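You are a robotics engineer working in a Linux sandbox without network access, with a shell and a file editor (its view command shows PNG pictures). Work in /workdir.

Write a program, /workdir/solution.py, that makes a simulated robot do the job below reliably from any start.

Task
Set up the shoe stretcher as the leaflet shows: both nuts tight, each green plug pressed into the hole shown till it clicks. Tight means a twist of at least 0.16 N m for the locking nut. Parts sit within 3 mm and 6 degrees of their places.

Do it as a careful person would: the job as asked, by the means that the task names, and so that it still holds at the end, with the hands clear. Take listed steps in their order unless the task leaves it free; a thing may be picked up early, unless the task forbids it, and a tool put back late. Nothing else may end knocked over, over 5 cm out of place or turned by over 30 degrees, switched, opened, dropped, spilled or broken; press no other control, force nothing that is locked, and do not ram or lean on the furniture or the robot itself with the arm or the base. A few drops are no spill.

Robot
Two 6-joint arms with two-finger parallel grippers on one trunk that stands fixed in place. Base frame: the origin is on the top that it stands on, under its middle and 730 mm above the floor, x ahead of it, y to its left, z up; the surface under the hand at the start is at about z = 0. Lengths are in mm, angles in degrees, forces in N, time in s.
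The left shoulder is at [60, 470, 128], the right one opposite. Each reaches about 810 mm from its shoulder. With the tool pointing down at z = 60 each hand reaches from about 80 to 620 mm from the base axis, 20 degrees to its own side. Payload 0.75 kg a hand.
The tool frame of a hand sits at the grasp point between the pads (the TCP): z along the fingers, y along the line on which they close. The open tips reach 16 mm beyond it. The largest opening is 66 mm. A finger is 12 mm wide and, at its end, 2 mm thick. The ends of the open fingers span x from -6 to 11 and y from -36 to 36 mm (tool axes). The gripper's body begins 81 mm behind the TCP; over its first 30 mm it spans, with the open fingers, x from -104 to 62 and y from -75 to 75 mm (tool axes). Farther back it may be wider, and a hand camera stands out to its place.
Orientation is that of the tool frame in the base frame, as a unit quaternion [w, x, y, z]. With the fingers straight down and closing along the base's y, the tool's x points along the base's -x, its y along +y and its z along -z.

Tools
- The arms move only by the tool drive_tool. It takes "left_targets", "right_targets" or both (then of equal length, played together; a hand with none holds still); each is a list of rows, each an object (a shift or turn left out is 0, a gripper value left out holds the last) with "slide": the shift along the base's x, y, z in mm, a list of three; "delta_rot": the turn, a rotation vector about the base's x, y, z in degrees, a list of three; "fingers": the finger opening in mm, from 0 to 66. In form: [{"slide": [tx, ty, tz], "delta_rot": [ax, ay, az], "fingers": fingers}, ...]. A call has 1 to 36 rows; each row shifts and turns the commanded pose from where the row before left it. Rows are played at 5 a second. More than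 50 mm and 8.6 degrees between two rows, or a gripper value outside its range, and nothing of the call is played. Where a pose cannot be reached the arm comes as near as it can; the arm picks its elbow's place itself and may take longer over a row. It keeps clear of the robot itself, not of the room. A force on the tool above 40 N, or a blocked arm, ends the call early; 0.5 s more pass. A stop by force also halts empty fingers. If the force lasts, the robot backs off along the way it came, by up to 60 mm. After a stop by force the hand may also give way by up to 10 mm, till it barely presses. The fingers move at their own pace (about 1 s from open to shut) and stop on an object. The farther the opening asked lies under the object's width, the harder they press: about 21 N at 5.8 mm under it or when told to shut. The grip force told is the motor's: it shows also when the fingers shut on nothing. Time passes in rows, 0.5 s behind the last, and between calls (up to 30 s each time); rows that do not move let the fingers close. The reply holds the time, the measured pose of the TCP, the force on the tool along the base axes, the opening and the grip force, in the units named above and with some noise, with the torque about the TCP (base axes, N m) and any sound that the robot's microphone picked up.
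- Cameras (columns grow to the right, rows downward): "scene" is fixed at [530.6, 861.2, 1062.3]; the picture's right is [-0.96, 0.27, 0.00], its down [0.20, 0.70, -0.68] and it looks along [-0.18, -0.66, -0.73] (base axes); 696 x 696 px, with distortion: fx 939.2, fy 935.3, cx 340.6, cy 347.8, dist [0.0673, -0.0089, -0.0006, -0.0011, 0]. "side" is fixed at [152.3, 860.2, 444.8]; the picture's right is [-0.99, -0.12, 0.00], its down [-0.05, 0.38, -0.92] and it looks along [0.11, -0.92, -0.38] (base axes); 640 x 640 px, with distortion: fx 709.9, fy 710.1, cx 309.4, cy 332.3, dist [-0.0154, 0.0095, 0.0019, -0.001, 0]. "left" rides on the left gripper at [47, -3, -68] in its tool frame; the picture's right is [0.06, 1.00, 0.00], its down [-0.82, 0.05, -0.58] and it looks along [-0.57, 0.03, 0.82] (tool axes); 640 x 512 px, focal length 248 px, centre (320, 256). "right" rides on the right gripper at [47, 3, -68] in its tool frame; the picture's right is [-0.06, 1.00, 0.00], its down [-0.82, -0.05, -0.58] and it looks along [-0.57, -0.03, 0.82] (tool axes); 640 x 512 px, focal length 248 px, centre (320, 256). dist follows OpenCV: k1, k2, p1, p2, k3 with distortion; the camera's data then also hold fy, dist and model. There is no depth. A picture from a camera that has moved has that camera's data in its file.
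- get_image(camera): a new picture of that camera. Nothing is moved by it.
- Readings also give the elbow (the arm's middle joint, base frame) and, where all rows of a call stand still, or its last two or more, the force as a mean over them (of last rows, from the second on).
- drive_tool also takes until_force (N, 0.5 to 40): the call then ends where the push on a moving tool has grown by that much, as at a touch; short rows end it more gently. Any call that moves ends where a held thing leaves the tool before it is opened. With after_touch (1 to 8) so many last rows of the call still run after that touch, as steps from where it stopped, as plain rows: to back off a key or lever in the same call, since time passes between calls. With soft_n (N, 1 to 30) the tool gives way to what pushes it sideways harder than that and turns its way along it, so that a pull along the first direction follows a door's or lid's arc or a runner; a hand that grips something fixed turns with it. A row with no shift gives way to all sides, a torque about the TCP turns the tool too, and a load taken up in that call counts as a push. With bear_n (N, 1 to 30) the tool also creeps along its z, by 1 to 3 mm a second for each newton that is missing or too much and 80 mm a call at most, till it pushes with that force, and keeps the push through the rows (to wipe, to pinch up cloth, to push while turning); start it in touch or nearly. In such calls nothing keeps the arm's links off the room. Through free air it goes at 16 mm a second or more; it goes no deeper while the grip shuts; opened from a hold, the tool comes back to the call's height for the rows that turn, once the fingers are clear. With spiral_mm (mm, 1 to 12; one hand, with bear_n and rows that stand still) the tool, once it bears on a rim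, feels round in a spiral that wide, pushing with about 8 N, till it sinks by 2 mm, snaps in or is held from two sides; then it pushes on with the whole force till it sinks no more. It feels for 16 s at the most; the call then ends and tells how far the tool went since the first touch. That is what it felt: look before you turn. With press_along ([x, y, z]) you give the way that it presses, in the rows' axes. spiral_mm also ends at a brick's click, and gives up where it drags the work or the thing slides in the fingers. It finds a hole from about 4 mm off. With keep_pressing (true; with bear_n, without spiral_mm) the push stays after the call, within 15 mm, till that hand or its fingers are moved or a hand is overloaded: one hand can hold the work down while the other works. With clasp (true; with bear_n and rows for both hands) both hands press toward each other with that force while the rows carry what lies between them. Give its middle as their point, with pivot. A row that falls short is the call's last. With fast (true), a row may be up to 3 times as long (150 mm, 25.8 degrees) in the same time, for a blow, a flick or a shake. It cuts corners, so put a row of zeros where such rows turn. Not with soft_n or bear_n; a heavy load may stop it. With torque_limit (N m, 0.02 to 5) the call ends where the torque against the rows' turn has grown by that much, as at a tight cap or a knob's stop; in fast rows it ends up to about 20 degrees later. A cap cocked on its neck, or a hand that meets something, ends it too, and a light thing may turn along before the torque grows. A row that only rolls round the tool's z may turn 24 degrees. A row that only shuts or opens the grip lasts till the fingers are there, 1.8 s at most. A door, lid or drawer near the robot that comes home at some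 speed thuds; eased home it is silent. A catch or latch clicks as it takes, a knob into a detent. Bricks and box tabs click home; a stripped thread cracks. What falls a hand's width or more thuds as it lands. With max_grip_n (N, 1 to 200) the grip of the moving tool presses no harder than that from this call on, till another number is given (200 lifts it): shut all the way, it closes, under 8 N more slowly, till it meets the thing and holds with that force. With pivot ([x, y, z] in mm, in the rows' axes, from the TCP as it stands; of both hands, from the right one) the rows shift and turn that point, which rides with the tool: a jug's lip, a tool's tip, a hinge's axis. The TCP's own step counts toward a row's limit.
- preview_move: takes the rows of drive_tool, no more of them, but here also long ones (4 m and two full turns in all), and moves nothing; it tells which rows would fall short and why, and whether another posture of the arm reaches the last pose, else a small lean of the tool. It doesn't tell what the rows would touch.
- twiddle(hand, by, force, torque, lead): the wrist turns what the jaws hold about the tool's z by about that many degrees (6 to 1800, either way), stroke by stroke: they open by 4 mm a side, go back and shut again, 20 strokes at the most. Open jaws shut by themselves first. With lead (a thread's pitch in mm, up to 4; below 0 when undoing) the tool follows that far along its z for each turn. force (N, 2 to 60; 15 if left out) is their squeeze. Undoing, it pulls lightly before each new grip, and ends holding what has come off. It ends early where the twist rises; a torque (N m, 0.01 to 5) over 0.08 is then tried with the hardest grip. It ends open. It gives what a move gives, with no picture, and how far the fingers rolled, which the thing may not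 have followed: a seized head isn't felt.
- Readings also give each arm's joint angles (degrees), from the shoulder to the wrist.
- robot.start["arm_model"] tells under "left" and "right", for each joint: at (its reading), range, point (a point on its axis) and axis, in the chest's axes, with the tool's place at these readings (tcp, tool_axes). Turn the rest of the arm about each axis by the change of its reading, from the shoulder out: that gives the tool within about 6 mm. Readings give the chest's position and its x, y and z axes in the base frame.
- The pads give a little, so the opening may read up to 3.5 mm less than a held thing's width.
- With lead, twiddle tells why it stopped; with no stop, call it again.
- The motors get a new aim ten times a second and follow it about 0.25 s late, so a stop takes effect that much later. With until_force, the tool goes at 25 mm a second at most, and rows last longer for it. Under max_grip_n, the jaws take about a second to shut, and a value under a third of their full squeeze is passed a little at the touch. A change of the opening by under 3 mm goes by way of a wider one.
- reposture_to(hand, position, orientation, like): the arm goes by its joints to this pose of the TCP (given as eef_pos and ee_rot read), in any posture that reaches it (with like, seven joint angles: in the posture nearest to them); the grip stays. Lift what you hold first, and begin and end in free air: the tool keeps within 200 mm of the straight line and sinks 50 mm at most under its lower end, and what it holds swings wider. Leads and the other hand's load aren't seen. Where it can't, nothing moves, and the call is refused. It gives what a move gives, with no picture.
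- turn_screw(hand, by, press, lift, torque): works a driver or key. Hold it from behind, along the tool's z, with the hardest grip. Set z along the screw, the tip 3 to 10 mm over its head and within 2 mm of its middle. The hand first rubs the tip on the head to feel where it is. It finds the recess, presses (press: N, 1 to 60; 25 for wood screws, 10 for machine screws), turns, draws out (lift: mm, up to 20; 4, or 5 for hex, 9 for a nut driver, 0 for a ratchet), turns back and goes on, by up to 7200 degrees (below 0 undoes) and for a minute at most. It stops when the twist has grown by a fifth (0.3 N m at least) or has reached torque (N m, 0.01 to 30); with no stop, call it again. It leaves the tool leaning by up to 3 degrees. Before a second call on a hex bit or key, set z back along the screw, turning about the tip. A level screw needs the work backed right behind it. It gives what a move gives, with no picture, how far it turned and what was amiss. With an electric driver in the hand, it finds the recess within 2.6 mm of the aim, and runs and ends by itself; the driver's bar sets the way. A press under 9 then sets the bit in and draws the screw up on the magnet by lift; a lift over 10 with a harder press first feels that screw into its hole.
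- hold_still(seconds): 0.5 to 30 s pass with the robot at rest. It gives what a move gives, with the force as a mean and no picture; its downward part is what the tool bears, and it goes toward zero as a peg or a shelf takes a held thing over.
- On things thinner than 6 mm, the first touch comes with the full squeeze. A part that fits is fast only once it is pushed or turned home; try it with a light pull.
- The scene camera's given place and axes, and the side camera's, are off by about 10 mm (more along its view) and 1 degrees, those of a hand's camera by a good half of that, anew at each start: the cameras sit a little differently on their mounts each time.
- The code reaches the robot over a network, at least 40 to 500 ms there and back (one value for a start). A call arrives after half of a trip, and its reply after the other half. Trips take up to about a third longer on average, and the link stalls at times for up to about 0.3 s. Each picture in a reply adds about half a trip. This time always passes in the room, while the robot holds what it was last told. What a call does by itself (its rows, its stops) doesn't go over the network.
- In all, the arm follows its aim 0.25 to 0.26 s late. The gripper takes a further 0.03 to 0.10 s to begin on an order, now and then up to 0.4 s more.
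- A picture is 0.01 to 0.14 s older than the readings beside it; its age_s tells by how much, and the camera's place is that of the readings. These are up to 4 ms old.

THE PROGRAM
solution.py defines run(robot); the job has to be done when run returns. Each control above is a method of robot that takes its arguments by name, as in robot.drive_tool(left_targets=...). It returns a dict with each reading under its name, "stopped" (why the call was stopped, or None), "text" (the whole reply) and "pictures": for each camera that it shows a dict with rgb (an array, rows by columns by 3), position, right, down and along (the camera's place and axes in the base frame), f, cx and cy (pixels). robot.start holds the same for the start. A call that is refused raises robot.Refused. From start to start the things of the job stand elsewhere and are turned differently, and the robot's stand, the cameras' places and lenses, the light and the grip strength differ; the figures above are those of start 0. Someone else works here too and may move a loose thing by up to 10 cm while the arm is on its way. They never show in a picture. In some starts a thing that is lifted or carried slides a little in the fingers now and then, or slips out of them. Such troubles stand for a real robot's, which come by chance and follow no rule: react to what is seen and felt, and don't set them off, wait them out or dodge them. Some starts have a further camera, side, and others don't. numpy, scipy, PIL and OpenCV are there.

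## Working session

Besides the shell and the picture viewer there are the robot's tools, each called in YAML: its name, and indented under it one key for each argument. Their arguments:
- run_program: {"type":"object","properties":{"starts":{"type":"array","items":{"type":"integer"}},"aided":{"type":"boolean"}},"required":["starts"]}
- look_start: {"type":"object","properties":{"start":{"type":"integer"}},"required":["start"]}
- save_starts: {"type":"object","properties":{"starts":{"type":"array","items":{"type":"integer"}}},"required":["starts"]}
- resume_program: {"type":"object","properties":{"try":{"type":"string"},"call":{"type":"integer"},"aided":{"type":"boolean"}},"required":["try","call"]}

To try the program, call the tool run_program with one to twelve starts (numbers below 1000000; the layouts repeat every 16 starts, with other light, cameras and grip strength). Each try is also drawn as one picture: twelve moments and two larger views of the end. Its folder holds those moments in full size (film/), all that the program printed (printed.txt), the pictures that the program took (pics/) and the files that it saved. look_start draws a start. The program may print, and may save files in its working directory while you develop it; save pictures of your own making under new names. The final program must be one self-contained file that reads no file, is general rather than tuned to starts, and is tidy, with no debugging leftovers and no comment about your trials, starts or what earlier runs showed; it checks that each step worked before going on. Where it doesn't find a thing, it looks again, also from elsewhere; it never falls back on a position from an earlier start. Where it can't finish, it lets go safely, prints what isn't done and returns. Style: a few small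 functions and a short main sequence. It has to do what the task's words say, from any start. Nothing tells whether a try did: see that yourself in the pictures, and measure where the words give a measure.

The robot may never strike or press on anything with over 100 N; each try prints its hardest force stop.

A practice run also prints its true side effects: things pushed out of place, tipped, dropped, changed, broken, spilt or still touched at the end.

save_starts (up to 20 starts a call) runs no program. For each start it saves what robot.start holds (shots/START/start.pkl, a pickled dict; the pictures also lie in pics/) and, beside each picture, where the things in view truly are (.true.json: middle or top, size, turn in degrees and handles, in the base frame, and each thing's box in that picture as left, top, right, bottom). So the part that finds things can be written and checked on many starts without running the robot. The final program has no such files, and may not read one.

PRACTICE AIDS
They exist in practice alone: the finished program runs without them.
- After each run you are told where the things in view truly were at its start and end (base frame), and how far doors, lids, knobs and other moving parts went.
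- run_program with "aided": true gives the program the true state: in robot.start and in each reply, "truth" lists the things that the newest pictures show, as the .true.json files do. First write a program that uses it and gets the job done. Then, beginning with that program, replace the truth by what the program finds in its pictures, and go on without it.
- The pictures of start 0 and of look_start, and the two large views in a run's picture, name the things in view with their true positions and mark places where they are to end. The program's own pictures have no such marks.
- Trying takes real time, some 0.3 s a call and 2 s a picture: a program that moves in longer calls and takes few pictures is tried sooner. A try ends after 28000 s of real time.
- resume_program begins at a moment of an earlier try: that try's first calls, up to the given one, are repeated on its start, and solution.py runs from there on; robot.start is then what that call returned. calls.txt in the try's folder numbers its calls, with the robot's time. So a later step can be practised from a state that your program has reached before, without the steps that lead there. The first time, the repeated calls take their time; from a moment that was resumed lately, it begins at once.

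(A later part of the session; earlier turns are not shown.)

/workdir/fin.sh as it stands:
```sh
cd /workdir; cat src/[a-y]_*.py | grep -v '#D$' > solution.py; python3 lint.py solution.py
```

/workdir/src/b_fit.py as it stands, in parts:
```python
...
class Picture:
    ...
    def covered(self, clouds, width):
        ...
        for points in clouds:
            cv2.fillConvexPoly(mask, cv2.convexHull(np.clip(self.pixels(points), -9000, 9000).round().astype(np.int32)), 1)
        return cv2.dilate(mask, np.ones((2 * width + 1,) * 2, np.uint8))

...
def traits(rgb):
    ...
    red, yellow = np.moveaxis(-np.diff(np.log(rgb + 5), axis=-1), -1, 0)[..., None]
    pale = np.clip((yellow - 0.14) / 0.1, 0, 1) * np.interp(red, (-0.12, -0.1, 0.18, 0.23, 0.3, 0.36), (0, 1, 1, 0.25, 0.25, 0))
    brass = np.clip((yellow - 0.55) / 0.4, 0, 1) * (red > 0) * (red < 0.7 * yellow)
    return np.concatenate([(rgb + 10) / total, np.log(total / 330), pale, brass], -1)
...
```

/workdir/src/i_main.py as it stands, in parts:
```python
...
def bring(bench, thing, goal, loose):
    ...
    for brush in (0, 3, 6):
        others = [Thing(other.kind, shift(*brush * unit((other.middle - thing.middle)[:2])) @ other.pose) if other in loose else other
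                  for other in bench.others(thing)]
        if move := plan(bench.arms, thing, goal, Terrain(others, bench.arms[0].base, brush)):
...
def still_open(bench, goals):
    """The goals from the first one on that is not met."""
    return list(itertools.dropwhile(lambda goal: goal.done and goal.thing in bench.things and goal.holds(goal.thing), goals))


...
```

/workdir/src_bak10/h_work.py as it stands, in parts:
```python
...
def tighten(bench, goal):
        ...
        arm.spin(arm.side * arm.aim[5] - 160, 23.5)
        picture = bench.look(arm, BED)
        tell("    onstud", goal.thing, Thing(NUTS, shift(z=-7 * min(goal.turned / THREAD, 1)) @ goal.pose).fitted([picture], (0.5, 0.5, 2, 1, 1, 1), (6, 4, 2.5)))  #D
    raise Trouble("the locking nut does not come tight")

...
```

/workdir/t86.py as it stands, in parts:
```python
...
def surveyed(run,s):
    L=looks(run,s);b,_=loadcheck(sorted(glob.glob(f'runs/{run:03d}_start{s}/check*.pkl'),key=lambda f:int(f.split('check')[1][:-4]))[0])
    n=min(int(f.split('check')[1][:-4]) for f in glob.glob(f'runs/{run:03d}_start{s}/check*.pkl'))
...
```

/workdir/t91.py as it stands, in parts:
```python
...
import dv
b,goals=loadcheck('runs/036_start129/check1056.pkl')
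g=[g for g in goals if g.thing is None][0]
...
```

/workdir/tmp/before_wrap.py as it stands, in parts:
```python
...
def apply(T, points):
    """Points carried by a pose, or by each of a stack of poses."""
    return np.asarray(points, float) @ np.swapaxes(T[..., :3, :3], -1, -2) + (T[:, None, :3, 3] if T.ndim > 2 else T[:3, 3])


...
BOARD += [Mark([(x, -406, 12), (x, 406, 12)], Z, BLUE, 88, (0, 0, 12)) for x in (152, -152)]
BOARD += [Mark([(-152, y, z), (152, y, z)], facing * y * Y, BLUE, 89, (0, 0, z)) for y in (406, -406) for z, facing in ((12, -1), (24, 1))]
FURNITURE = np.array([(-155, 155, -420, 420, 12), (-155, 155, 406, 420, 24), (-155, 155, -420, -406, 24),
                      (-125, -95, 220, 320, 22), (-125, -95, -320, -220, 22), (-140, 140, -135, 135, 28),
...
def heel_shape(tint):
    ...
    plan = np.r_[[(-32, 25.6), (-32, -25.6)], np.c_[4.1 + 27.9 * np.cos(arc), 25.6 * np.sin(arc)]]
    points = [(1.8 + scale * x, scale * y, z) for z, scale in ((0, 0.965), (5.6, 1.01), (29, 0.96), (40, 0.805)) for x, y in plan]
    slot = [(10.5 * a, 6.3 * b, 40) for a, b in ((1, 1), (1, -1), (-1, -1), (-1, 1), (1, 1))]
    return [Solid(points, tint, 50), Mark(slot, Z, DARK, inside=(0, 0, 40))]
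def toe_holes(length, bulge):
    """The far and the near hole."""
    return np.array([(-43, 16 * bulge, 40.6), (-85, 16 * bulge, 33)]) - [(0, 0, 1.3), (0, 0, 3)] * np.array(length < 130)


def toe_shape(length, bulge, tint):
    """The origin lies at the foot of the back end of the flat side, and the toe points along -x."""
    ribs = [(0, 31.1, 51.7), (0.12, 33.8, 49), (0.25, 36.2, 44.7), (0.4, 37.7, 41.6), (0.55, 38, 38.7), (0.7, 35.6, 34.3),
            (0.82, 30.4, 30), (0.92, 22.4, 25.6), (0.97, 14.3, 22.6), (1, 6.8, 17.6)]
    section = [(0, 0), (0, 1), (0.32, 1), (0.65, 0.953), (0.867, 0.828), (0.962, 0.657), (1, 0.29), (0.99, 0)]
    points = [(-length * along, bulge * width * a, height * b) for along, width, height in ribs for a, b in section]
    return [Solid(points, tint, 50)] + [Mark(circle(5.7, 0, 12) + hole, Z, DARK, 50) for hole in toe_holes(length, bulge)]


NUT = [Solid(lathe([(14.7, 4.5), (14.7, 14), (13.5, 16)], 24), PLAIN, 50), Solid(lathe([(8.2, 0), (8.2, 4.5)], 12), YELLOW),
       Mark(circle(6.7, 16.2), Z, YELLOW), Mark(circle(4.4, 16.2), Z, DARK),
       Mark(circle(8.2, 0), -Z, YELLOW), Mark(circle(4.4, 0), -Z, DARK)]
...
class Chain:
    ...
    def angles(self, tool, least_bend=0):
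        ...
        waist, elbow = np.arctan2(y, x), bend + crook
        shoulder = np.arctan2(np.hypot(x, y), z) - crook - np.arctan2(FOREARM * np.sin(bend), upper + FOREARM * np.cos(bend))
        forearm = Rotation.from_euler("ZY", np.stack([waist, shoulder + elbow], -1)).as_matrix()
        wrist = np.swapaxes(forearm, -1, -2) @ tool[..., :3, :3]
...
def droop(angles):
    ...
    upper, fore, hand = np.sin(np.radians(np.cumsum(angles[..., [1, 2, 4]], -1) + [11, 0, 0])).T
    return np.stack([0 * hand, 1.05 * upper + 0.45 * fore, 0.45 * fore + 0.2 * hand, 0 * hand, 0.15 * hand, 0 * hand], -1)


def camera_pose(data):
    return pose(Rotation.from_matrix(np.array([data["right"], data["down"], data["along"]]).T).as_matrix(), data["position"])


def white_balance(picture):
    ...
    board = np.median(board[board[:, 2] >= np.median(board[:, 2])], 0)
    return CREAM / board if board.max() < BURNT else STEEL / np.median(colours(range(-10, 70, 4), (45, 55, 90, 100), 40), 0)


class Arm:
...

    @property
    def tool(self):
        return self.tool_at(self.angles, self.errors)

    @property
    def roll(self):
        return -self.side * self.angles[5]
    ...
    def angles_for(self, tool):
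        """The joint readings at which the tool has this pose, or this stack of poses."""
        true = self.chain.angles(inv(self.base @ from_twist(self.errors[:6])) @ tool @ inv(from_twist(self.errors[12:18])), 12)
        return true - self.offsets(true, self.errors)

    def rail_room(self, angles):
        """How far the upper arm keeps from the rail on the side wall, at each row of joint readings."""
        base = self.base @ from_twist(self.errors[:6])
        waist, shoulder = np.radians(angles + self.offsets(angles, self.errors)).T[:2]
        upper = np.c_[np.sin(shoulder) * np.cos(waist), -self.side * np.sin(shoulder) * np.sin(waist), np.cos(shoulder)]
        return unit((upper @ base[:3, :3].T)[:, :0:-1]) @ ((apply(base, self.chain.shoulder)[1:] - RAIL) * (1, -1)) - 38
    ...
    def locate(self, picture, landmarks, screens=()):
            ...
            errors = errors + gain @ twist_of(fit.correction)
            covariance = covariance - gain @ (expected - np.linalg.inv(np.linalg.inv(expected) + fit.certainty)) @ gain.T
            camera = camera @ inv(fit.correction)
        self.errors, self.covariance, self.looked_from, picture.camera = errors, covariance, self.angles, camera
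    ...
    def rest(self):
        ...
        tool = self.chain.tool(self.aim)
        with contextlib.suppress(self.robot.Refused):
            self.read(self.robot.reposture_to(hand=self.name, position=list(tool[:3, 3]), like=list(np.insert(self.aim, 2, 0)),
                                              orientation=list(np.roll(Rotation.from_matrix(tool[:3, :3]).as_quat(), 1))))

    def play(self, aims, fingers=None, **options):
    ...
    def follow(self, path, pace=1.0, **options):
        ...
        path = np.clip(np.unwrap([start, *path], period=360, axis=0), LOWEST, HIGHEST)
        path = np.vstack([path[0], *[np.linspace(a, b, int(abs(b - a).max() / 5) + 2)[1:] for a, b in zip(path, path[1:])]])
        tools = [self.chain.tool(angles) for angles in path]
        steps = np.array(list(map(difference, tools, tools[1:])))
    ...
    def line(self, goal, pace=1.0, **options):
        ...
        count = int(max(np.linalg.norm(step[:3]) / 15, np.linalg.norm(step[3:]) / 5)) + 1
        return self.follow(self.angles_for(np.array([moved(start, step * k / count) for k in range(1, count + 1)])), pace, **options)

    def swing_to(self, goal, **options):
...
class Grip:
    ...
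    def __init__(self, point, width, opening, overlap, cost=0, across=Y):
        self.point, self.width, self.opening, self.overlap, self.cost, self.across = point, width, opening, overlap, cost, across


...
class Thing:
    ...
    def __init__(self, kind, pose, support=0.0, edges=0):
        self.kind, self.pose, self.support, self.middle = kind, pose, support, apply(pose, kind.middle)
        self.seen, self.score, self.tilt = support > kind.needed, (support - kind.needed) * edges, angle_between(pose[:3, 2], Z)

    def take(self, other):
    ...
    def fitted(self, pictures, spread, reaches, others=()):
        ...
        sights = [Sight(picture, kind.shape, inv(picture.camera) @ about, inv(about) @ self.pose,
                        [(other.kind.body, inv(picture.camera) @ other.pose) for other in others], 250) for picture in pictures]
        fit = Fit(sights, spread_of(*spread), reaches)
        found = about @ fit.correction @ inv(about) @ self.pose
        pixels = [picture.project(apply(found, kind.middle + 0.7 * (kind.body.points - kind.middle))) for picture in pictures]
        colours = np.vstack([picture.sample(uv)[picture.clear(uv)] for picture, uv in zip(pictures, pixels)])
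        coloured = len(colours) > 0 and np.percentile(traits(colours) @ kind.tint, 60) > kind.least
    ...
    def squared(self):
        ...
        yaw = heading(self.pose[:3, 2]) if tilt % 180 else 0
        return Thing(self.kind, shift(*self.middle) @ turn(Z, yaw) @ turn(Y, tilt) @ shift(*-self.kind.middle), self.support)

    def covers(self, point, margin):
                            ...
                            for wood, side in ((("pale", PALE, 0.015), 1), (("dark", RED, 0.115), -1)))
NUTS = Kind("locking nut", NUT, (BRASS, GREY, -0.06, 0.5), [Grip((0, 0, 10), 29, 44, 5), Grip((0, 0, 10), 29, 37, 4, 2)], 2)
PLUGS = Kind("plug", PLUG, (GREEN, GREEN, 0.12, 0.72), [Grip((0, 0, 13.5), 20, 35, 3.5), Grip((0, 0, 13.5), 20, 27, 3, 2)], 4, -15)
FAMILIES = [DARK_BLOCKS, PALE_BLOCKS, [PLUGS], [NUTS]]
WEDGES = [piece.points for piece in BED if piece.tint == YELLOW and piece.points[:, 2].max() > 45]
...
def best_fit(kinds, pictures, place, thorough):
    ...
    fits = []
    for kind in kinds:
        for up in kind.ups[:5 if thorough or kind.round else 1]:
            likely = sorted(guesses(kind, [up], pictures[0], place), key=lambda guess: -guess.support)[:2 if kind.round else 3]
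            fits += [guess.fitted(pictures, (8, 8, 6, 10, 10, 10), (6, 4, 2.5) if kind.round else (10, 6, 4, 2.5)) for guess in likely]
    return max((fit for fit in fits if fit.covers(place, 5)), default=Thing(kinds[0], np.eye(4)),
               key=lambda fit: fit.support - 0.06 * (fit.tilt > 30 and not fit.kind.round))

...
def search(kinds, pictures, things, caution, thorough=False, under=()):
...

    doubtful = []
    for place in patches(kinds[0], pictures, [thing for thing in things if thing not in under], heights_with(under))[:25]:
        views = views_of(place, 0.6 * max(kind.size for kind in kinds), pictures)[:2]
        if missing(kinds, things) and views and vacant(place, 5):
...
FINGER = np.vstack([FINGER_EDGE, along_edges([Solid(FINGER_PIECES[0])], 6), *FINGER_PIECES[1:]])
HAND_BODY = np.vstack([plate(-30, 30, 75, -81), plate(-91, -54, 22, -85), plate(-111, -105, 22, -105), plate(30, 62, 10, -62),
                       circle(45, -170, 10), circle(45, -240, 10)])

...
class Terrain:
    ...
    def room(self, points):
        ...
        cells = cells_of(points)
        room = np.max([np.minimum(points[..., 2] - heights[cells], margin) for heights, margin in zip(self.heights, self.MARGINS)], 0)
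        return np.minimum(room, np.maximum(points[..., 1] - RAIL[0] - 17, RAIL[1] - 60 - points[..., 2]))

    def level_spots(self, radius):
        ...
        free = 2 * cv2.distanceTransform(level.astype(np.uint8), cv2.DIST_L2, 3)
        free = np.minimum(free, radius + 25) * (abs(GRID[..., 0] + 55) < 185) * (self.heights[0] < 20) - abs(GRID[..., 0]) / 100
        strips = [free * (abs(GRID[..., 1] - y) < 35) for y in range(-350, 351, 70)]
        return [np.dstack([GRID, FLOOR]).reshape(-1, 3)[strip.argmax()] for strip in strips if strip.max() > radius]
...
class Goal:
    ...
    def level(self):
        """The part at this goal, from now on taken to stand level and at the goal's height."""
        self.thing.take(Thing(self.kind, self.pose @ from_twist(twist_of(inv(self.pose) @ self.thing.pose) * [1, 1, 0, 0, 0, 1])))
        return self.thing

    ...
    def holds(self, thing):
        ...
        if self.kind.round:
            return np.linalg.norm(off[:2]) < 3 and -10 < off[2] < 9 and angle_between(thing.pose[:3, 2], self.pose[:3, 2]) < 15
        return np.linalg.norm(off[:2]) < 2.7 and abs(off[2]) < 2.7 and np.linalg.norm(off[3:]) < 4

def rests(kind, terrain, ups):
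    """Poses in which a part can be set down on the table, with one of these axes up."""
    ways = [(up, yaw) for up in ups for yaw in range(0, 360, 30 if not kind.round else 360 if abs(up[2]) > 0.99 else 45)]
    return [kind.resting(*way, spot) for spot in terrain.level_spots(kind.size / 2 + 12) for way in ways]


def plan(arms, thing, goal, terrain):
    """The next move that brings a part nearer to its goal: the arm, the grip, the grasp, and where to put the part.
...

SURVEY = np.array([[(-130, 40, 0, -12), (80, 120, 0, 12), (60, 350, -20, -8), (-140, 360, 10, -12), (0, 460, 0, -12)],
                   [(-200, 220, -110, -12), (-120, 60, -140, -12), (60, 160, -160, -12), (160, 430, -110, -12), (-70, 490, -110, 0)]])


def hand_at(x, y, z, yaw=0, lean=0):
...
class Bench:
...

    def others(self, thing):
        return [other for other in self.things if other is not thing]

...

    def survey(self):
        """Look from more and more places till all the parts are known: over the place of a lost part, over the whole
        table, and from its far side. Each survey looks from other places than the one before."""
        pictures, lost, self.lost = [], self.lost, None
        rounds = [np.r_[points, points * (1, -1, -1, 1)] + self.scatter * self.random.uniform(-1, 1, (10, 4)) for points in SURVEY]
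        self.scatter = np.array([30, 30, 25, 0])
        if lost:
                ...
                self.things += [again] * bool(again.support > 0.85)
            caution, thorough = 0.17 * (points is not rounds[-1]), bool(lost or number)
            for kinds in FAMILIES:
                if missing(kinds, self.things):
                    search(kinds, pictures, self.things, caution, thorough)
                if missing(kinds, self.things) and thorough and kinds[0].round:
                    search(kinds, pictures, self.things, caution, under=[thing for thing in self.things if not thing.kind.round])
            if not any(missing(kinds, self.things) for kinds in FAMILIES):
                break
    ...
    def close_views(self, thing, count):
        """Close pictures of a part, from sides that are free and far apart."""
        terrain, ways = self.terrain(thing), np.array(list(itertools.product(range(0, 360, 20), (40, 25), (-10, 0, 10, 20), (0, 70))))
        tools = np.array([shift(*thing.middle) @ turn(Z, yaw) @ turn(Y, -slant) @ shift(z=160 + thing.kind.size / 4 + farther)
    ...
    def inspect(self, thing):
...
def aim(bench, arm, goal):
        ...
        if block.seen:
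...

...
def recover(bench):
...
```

```bash
cd /workdir && cp -r src src_bak13 && cat > tmp/e4.py <<'EOF'
from ed import F
f=F('src/a_geom.py')
f.sub('''    return np.asarray(points, float) @ np.swapaxes(T[..., :3, :3], -1, -2) + (T[:, None, :3, 3] if T.ndim > 2 else T[:3, 3])
''','''    place = T[:, None, :3, 3] if T.ndim > 2 else T[:3, 3]
    return np.asarray(points, float) @ np.swapaxes(T[..., :3, :3], -1, -2) + place
''')
f=F('src/b_fit.py')
f.sub('''            cv2.fillConvexPoly(mask, cv2.convexHull(np.clip(self.pixels(points), -9000, 9000).round().astype(np.int32)), 1)
''','''            corners = np.clip(self.pixels(points), -9000, 9000).round().astype(np.int32)
            cv2.fillConvexPoly(mask, cv2.convexHull(corners), 1)
''')
f.sub('''    pale = np.clip((yellow - 0.14) / 0.1, 0, 1) * np.interp(red, (-0.12, -0.1, 0.18, 0.23, 0.3, 0.36), (0, 1, 1, 0.25, 0.25, 0))
''','''    wooden = np.interp(red, (-0.12, -0.1, 0.18, 0.23, 0.3, 0.36), (0, 1, 1, 0.25, 0.25, 0))
    pale = np.clip((yellow - 0.14) / 0.1, 0, 1) * wooden
''')
f=F('src/c_shapes.py')
f.sub('''BLUE, 89, (0, 0, z)) for y in (406, -406) for z,''','''BLUE, 89, (0, 0, z))
          for y in (406, -406) for z,''')
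f.sub('''    points = [(1.8 + scale * x, scale * y, z) for z, scale in ((0, 0.965), (5.6, 1.01), (29, 0.96), (40, 0.805)) for x, y in plan]
''','''    layers = ((0, 0.965), (5.6, 1.01), (29, 0.96), (40, 0.805))
    points = [(1.8 + scale * x, scale * y, z) for z, scale in layers for x, y in plan]
''')
f.sub('''    return np.array([(-43, 16 * bulge, 40.6), (-85, 16 * bulge, 33)]) - [(0, 0, 1.3), (0, 0, 3)] * np.array(length < 130)
''','''    far, near = (40.6, 33) if length > 130 else (39.3, 30)
    return np.array([(-43, 16 * bulge, far), (-85, 16 * bulge, near)])
''')
f.sub('''(0.55, 38, 38.7), (0.7, 35.6, 34.3),
            (0.82,''','''(0.55, 38, 38.7),
            (0.7, 35.6, 34.3), (0.82,''')
f.sub('''    return [Solid(points, tint, 50)] + [Mark(circle(5.7, 0, 12) + hole, Z, DARK, 50) for hole in toe_holes(length, bulge)]
''','''    holes = [Mark(circle(5.7, 0, 12) + hole, Z, DARK, 50) for hole in toe_holes(length, bulge)]
    return [Solid(points, tint, 50), *holes]
''')
f.sub('''PLAIN, 50), Solid(lathe([(8.2, 0)''','''PLAIN, 50),
       Solid(lathe([(8.2, 0)''')
f=F('src/d_kin.py')
f.sub('''        shoulder = np.arctan2(np.hypot(x, y), z) - crook - np.arctan2(FOREARM * np.sin(bend), upper + FOREARM * np.cos(bend))
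''','''        fold = np.arctan2(FOREARM * np.sin(bend), upper + FOREARM * np.cos(bend))
        shoulder = np.arctan2(np.hypot(x, y), z) - crook - fold
''')
f=F('src/e_arm.py')
f.sub('''    return np.stack([0 * hand, 1.05 * upper + 0.45 * fore, 0.45 * fore + 0.2 * hand, 0 * hand, 0.15 * hand, 0 * hand], -1)
''','''    none = np.zeros_like(hand)
    return np.stack([none, 1.05 * upper + 0.45 * fore, 0.45 * fore + 0.2 * hand, none, 0.15 * hand, none], -1)
''')
f.sub('''    return pose(Rotation.from_matrix(np.array([data["right"], data["down"], data["along"]]).T).as_matrix(), data["position"])
''','''    axes = np.array([data["right"], data["down"], data["along"]]).T
    return pose(Rotation.from_matrix(axes).as_matrix(), data["position"])
''')
f.sub('''    return CREAM / board if board.max() < BURNT else STEEL / np.median(colours(range(-10, 70, 4), (45, 55, 90, 100), 40), 0)
''','''    if board.max() < BURNT:
        return CREAM / board
    return STEEL / np.median(colours(range(-10, 70, 4), (45, 55, 90, 100), 40), 0)
''')
f.sub('''        true = self.chain.angles(inv(self.base @ from_twist(self.errors[:6])) @ tool @ inv(from_twist(self.errors[12:18])), 12)
''','''        base = self.base @ from_twist(self.errors[:6])
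        true = self.chain.angles(inv(base) @ tool @ inv(from_twist(self.errors[12:18])), 12)
''')
f.sub('''            covariance = covariance - gain @ (expected - np.linalg.inv(np.linalg.inv(expected) + fit.certainty)) @ gain.T
''','''            remaining = np.linalg.inv(np.linalg.inv(expected) + fit.certainty)
            covariance = covariance - gain @ (expected - remaining) @ gain.T
''')
f.sub('''        with contextlib.suppress(self.robot.Refused):
            self.read(self.robot.reposture_to(hand=self.name, position=list(tool[:3, 3]), like=list(np.insert(self.aim, 2, 0)),
                                              orientation=list(np.roll(Rotation.from_matrix(tool[:3, :3]).as_quat(), 1))))
''','''        quaternion = np.roll(Rotation.from_matrix(tool[:3, :3]).as_quat(), 1)
        with contextlib.suppress(self.robot.Refused):
            self.read(self.robot.reposture_to(hand=self.name, position=list(tool[:3, 3]), orientation=list(quaternion),
                                              like=list(np.insert(self.aim, 2, 0))))
''')
f.sub('''        path = np.vstack([path[0], *[np.linspace(a, b, int(abs(b - a).max() / 5) + 2)[1:] for a, b in zip(path, path[1:])]])
''','''        legs = [np.linspace(a, b, int(abs(b - a).max() / 5) + 2)[1:] for a, b in zip(path, path[1:])]
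        path = np.vstack([path[0], *legs])
''')
f.sub('''        return self.follow(self.angles_for(np.array([moved(start, step * k / count) for k in range(1, count + 1)])), pace, **options)
''','''        tools = np.array([moved(start, step * k / count) for k in range(1, count + 1)])
        return self.follow(self.angles_for(tools), pace, **options)
''')
f=F('src/f_find.py')
f.sub('''        self.point, self.width, self.opening, self.overlap, self.cost, self.across = point, width, opening, overlap, cost, across
''','''        self.point, self.width, self.opening = point, width, opening
        self.overlap, self.cost, self.across = overlap, cost, across
''')
f.sub('''        self.seen, self.score, self.tilt = support > kind.needed, (support - kind.needed) * edges, angle_between(pose[:3, 2], Z)
''','''        self.seen, self.score = support > kind.needed, (support - kind.needed) * edges
        self.tilt = angle_between(pose[:3, 2], Z)
''')
f.sub('''for other in others], 250) for picture in pictures]''','''for other in others], 250)
                  for picture in pictures]''')
f.sub('''        pixels = [picture.project(apply(found, kind.middle + 0.7 * (kind.body.points - kind.middle))) for picture in pictures]
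''','''        inner = apply(found, kind.middle + 0.7 * (kind.body.points - kind.middle))
        pixels = [picture.project(inner) for picture in pictures]
''')
f.sub('''        return Thing(self.kind, shift(*self.middle) @ turn(Z, yaw) @ turn(Y, tilt) @ shift(*-self.kind.middle), self.support)
''','''        square = shift(*self.middle) @ turn(Z, yaw) @ turn(Y, tilt) @ shift(*-self.kind.middle)
        return Thing(self.kind, square, self.support)
''')
f.sub('''(BRASS, GREY, -0.06, 0.5), [Grip((0, 0, 10), 29, 44, 5), Grip((0, 0, 10), 29, 37, 4, 2)], 2)''','''(BRASS, GREY, -0.06, 0.5),
            [Grip((0, 0, 10), 29, 44, 5), Grip((0, 0, 10), 29, 37, 4, 2)], count=2)''')
f.sub('''(GREEN, GREEN, 0.12, 0.72), [Grip((0, 0, 13.5), 20, 35, 3.5), Grip((0, 0, 13.5), 20, 27, 3, 2)], 4, -15)''','''(GREEN, GREEN, 0.12, 0.72),
             [Grip((0, 0, 13.5), 20, 35, 3.5), Grip((0, 0, 13.5), 20, 27, 3, 2)], count=4, lean=-15)''')
f.sub('''    for kind in kinds:
        for up in kind.ups[:5 if thorough or kind.round else 1]:
            likely = sorted(guesses(kind, [up], pictures[0], place), key=lambda guess: -guess.support)[:2 if kind.round else 3]
            fits += [guess.fitted(pictures, (8, 8, 6, 10, 10, 10), (6, 4, 2.5) if kind.round else (10, 6, 4, 2.5)) for guess in likely]
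''','''    for kind in kinds:
        count, reaches = (2, (6, 4, 2.5)) if kind.round else (3, (10, 6, 4, 2.5))
        for up in kind.ups[:5 if thorough or kind.round else 1]:
            likely = sorted(guesses(kind, [up], pictures[0], place), key=lambda guess: -guess.support)[:count]
            fits += [guess.fitted(pictures, (8, 8, 6, 10, 10, 10), reaches) for guess in likely]
''')
f.sub('''    doubtful = []
    for place in patches(kinds[0], pictures, [thing for thing in things if thing not in under], heights_with(under))[:25]:
''','''    known, doubtful = [thing for thing in things if thing not in under], []
    for place in patches(kinds[0], pictures, known, heights_with(under))[:25]:
''')
f=F('src/g_plan.py')
f.sub('''plate(-111, -105, 22, -105), plate(30, 62, 10, -62),
                       circle''','''plate(-111, -105, 22, -105),
                       plate(30, 62, 10, -62), circle''')
f.sub('''margin) for heights, margin in zip(self.heights, self.MARGINS)], 0)''','''margin)
                       for heights, margin in zip(self.heights, self.MARGINS)], 0)''')
f.sub('''        free = np.minimum(free, radius + 25) * (abs(GRID[..., 0] + 55) < 185) * (self.heights[0] < 20) - abs(GRID[..., 0]) / 100
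''','''        usable = (abs(GRID[..., 0] + 55) < 185) & (self.heights[0] < 20)
        free = np.minimum(free, radius + 25) * usable - abs(GRID[..., 0]) / 100
''')
f.sub('''        self.thing.take(Thing(self.kind, self.pose @ from_twist(twist_of(inv(self.pose) @ self.thing.pose) * [1, 1, 0, 0, 0, 1])))
''','''        off = twist_of(inv(self.pose) @ self.thing.pose) * [1, 1, 0, 0, 0, 1]
        self.thing.take(Thing(self.kind, self.pose @ from_twist(off)))
''')
f.sub('''            return np.linalg.norm(off[:2]) < 3 and -10 < off[2] < 9 and angle_between(thing.pose[:3, 2], self.pose[:3, 2]) < 15
''','''            lean = angle_between(thing.pose[:3, 2], self.pose[:3, 2])
            return np.linalg.norm(off[:2]) < 3 and -10 < off[2] < 9 and lean < 15
''')
f.sub('''    ways = [(up, yaw) for up in ups for yaw in range(0, 360, 30 if not''','''    ways = [(up, yaw) for up in ups
            for yaw in range(0, 360, 30 if not''')
f.block('def plan(arms, thing, goal, terrain):',None,'''def unhandiness(kind, grasps):
    """How badly each grasp lets the camera watch the part on its way into its place."""
    lean = np.degrees(np.arctan2(grasps[:, 2, 0], -grasps[:, 2, 2]))
    return np.where(abs(lean) < (31 if kind.round else 41), ((lean - kind.lean) / 20) ** 2, np.inf)


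def onward_costs(costs):
    """The least cost of getting from each place to the first one, given the costs by place, arm and way to hold."""
    onward = np.r_[0, np.full(len(costs) - 1, np.inf)]
    for _ in range(3):
        holding = (costs + onward[:, None, None]).min(0)
        onward[1:] = (costs[1:] + holding).min((1, 2)) + REGRASP
    return onward


def plan(arms, thing, goal, terrain):
    """The next move that brings a part nearer to its goal: the arm, the grip, the grasp, and where to put the part.
    It is set down on the way where it must change hands or be turned over."""
    kind = thing.kind
    grasps = [grasps_of(kind, grip) for grip in kind.grips]
    grips, ways = [grip for grip, rows in zip(kind.grips, grasps) for _ in rows], np.concatenate(grasps)

    def costs_at(T, elbow, rise=0):
        return np.array([np.concatenate([
            strain(arm, T @ rows, grip.width + 7 if rise else grip.opening, terrain, elbow, rise) + grip.cost / 2
            for grip, rows in zip(kind.grips, grasps)]) for arm in arms])

    here = costs_at(thing.pose, 45)
    unhandy = unhandiness(kind, ways[:, 0])[:, None] if goal.caught else 0
    places, costs = [goal.pose], [costs_at(shift(z=6) @ goal.pose, 62, goal.clear) + unhandy]
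    if (here.min(2) + costs[0].min(2)).min() > REGRASP and np.isfinite(here.min()):
        toppled = angle_between(thing.pose[2, :3], goal.pose[2, :3]) > 30
        places += rests(kind, terrain, kind.ups[:3 if kind.round else 2 if toppled else 1])
        costs += [costs_at(T, 50) for T in places[1:]]
    each = np.min(costs, 3)
    totals = here.min(2) + each + onward_costs(each)[:, None, None]
    if np.isfinite(totals.min()):
        place, arm, way = np.unravel_index(totals.argmin(), totals.shape)
        grasp = ways[way, here[arm, way].argmin()]
        PLANNED[:] = [totals.min(), here[arm, way].min(), each[place, arm, way], np.degrees(np.arctan2(ways[way, 0, 2, 0], -ways[way, 0, 2, 2])), kind.grips.index(grips[way])]  #D
        target = copy.copy(goal) if place == 0 else Goal(kind, places[place])
        target.local = target.local @ ways[way, costs[place][arm, way].argmin()] @ inv(grasp)
        return arms[arm], grips[way], grasp, target
PLANNED = []  #D
''')
f=F('src/h_work.py')
f.sub('''SURVEY = np.array([[(-130, 40, 0, -12), (80, 120, 0, 12), (60, 350, -20, -8), (-140, 360, 10, -12), (0, 460, 0, -12)],
                   [(-200, 220, -110, -12), (-120, 60, -140, -12), (60, 160, -160, -12), (160, 430, -110, -12), (-70, 490, -110, 0)]])
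''','''SURVEY = np.array([
    [(-130, 40, 0, -12), (80, 120, 0, 12), (60, 350, -20, -8), (-140, 360, 10, -12), (0, 460, 0, -12)],
    [(-200, 220, -110, -12), (-120, 60, -140, -12), (60, 160, -160, -12), (160, 430, -110, -12), (-70, 490, -110, 0)]])
''')
f.sub('''self.random.uniform(-1, 1, (10, 4)) for points in SURVEY]''','''self.random.uniform(-1, 1, (10, 4))
                  for points in SURVEY]''')
f.sub('''            caution, thorough = 0.17 * (points is not rounds[-1]), bool(lost or number)
            for kinds in FAMILIES:
                if missing(kinds, self.things):
                    search(kinds, pictures, self.things, caution, thorough)
                if missing(kinds, self.things) and thorough and kinds[0].round:
                    search(kinds, pictures, self.things, caution, under=[thing for thing in self.things if not thing.kind.round])
''','''            self.find_missing(pictures, caution=0.17 * (points is not rounds[-1]), thorough=bool(lost or number))
''')
f.sub('''    def survey(self):
''','''    def find_missing(self, pictures, caution, thorough):
        """Note the missing parts that show in the pictures; if thorough, also small parts that lie on blocks."""
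        for kinds in FAMILIES:
            if missing(kinds, self.things):
                search(kinds, pictures, self.things, caution, thorough)
            if missing(kinds, self.things) and thorough and kinds[0].round:
                search(kinds, pictures, self.things, caution, under=self.blocks)

    def survey(self):
''')
f.sub('''    def others(self, thing):
''','''    @property
    def blocks(self):
        return [thing for thing in self.things if not thing.kind.round]

    def others(self, thing):
''')
f.sub('heights_with([other for other in self.things if not other.kind.round])','heights_with(self.blocks)')
f.sub('''        terrain, ways = self.terrain(thing), np.array(list(itertools.product(range(0, 360, 20), (40, 25), (-10, 0, 10, 20), (0, 70))))
        tools = np.array([shift(*thing.middle) @ turn(Z, yaw) @ turn(Y, -slant) @ shift(z=160 + thing.kind.size / 4 + farther)
''','''        terrain, distance = self.terrain(thing), 160 + thing.kind.size / 4
        ways = np.array(list(itertools.product(range(0, 360, 20), (40, 25), (-10, 0, 10, 20), (0, 70))))
        tools = np.array([shift(*thing.middle) @ turn(Z, yaw) @ turn(Y, -slant) @ shift(z=distance + farther)
''')
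f.sub('''        block = max((goal.anchor.level().fitted([picture], spread, reaches, [carried]) for spread, reaches in
                     (((1.5, 1.5, 1, 0.3, 0.3, 0.7), (6, 4, 2.5)), ((4, 4, 1, 0.3, 0.3, 2), (14, 8, 4, 2.5)))), key=lambda fit: fit.support)
''','''        still = goal.anchor.level().fitted([picture], (1.5, 1.5, 1, 0.3, 0.3, 0.7), (6, 4, 2.5), [carried])
        pushed = goal.anchor.level().fitted([picture], (4, 4, 1, 0.3, 0.3, 2), (14, 8, 4, 2.5), [carried])
        block = max(still, pushed, key=lambda fit: fit.support)
''')
f.sub('''    found = max((Thing(block.kind, shift(z=z) @ block.pose).fitted([picture], (2, 2, 3, 4, 4, 2), (12, 7, 4, 2.5), [carried])
                 for z in (0, 8, 16)), key=lambda fit: fit.support)
''','''    risen = [Thing(block.kind, shift(z=z) @ block.pose) for z in (0, 8, 16)]
    found = max((guess.fitted([picture], (2, 2, 3, 4, 4, 2), (12, 7, 4, 2.5), [carried]) for guess in risen),
                key=lambda fit: fit.support)
''')
f.sub('''        costs = strain(arm, places @ inv(arm.held.pose), arm.opening + 12, terrain, 45) + REGRASP * (1 - places[:, 2, 2])
        goal = Goal(kind, places[costs.argmin()])
''','''        costs = strain(arm, places @ inv(arm.held.pose), arm.opening + 12, terrain, 45)
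        goal = Goal(kind, places[np.argmin(costs + REGRASP * (1 - places[:, 2, 2]))])
''')
f.sub('''    return (np.array([shift(*point) @ hand_at(0, 0, 0, yaw, lean) @ shift(*-np.array(tool_point)) for yaw, lean in ways]),
            np.array([lean for _, lean in ways]))
''','''    tools = [hand_at(*point, yaw, lean) @ inv(shift(*tool_point)) for yaw, lean in ways]
    return np.array(tools), np.array([lean for _, lean in ways])
''')
f.sub('''    arm, costs = least_strain(bench.arms, shift(z=-6) @ tools, NUT_GRIP.opening, bench.terrain(goal.thing), 30, (leans / 3) ** 2)
''','''    terrain = bench.terrain(goal.thing)
    arm, costs = least_strain(bench.arms, shift(z=-6) @ tools, NUT_GRIP.opening, terrain, 30, (leans / 3) ** 2)
''')
f.sub('''def tighten(bench, goal):
    """Run the nut down its thread stroke by stroke, until it is tight."""
''','''def straddle(bench, goal):
    """Bring the open fingers around the nut. Returns the arm, the wrist's axis in the tool's frame, and its pose."""
''')
f.sub('''    arm.settle(axis, tool, 3)
    for _ in range(16):
''','''    arm.settle(axis, tool, 3)
    return arm, axis, tool


def tighten(bench, goal):
    """Run the nut down its thread stroke by stroke, until it is tight and is seen to sit on the heel block."""
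    arm, axis, tool = straddle(bench, goal)
    for _ in range(16):
''')
f.sub('''            nut = Thing(NUTS, shift(z=-5) @ goal.pose).fitted([bench.look(arm, BED)], (0.5, 0.5, 3, 1, 1, 1), (8, 4, 2.5))
''','''            picture = bench.look(arm, BED)
            nut = Thing(NUTS, shift(z=-5) @ goal.pose).fitted([picture], (0.5, 0.5, 3, 1, 1, 1), (8, 4, 2.5))
''')
f=F('src/i_main.py')
f.sub('''@ other.pose) if other in loose else other
                  for other in''','''@ other.pose)
                  if other in loose else other for other in''')
f.sub('''    return list(itertools.dropwhile(lambda goal: goal.done and goal.thing in bench.things and goal.holds(goal.thing), goals))
''','''    def met(goal):
        return goal.done and goal.thing in bench.things and goal.holds(goal.thing)

    return list(itertools.dropwhile(met, goals))
''')
EOF
PYTHONPATH=. python3 tmp/e4.py; sh fin.sh
cat > t92.py <<'EOF'
# old vs new build: same numbers?
import runpy,pickle,glob,json,numpy as np,cv2
import dv
def probe(path):
    g=runpy.run_path(path);G=g['run'].__globals__;out={}
    for k in G:
        if not k.startswith('__'): setattr(dv,k,G[k])
    dv.KINDS.update({k.name:k for f in G['FAMILIES'] for k in f})
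    out['shapes']=np.concatenate([p.points.ravel() for f in G['FAMILIES'] for k in f for p in k.shape]+[p.points.ravel() for p in G['BED']+G['BOARD']]+[G['HAND_BODY'].ravel(),G['SURVEY'].ravel()])
    d='runs/036_start129';C=sorted(int(x.split('check')[1][:-4]) for x in glob.glob(d+'/check*.pkl'))
    b,goals=dv.loadcheck(f'{d}/check{C[0]}.pkl');L=dv.looks(36,129)
    P=[dv.lookpic(v) for v in L[6:16]];things=[]
    for kinds in G['FAMILIES']: G['search'](kinds,P,things,0.17)
    out['search']=np.array([t.pose for t in things])
    arm=b.arms[0];v=L[6];arm=[a for a in b.arms if a.name==v['hand']][0];arm.angles=v['angles'];arm.locate(P[0],G['BED']+G['BOARD']);out['loc']=np.r_[arm.errors,arm.covariance.ravel()]
    calls=[]
    class R:
        Refused=KeyError
        def reposture_to(s,**k): calls.extend([*k['position'],*k['orientation'],*k['like']]);raise KeyError
    arm.robot=R();arm.rest();arm.play=lambda aims,*a,**k:calls.extend(np.ravel(aims));arm.line(G['shift'](30,40,50)@arm.tool);out['calls']=np.array(calls)
    b.view=lambda arm,tool,l=None:tool;R_=[]
    for gl in goals:
        th=max([t for t in b.things if t.kind is gl.kind and all(t is not h.thing for h in goals)],key=lambda t:gl.pose[1,3]*t.middle[1])
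        R_+=b.close_views(th,3);b.things.remove(th)
        if th.kind.round: th=th.squared()
        m=G['plan'](b.arms,th,gl,G['Terrain'](b.things,b.arms[0].base))
        if m: R_+=[m[2],m[3].pose]
        gl.thing=G['Thing'](gl.kind,G['shift'](1,1,1)@gl.pose);b.things.append(gl.thing);R_+=[gl.level().pose*gl.holds(gl.thing)]
    out['plan']=np.array(R_);out['lean']=G['leaning_tools']((1,2,3),(3.5,0,16))[0]
    return out
a,b=probe('tmp/before_wrap.py'),probe('solution.py')
for k in a: print(k,a[k].shape,b[k].shape,abs(a[k]-b[k]).max())
EOF
time python3 t92.py
```

```text
unused globals ['run']
unused attrs []
unused methods []
strain long 30
1623 lines; over 120: 0 max 120
shapes (3568,) (3568,) 7.105427357601002e-15
search (10, 4, 4) (10, 4, 4) 3.907985046680551e-14
loc (702,) (702,) 0.0
calls (38,) (38,) 0.0
plan (72, 4, 4) (72, 4, 4) 1.4210854715202004e-14
lean (600, 4, 4) (600, 4, 4) 0.0
real	0m19.717s
user	0m19.681s
sys	0m0.124s
```

```bash
cd /workdir; ls STOP 2>/dev/null; cp solution.py tmp/final_v1.py; grep -n "note(\|SPY\|#D\|TRIED\|PLANNED\|open(" solution.py
```

```text
1565:def still_open(bench, goals):
1576:    while remaining := still_open(bench, goals):
1621:    remaining = [goal.kind.name for goal in still_open(bench, goals)]
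```

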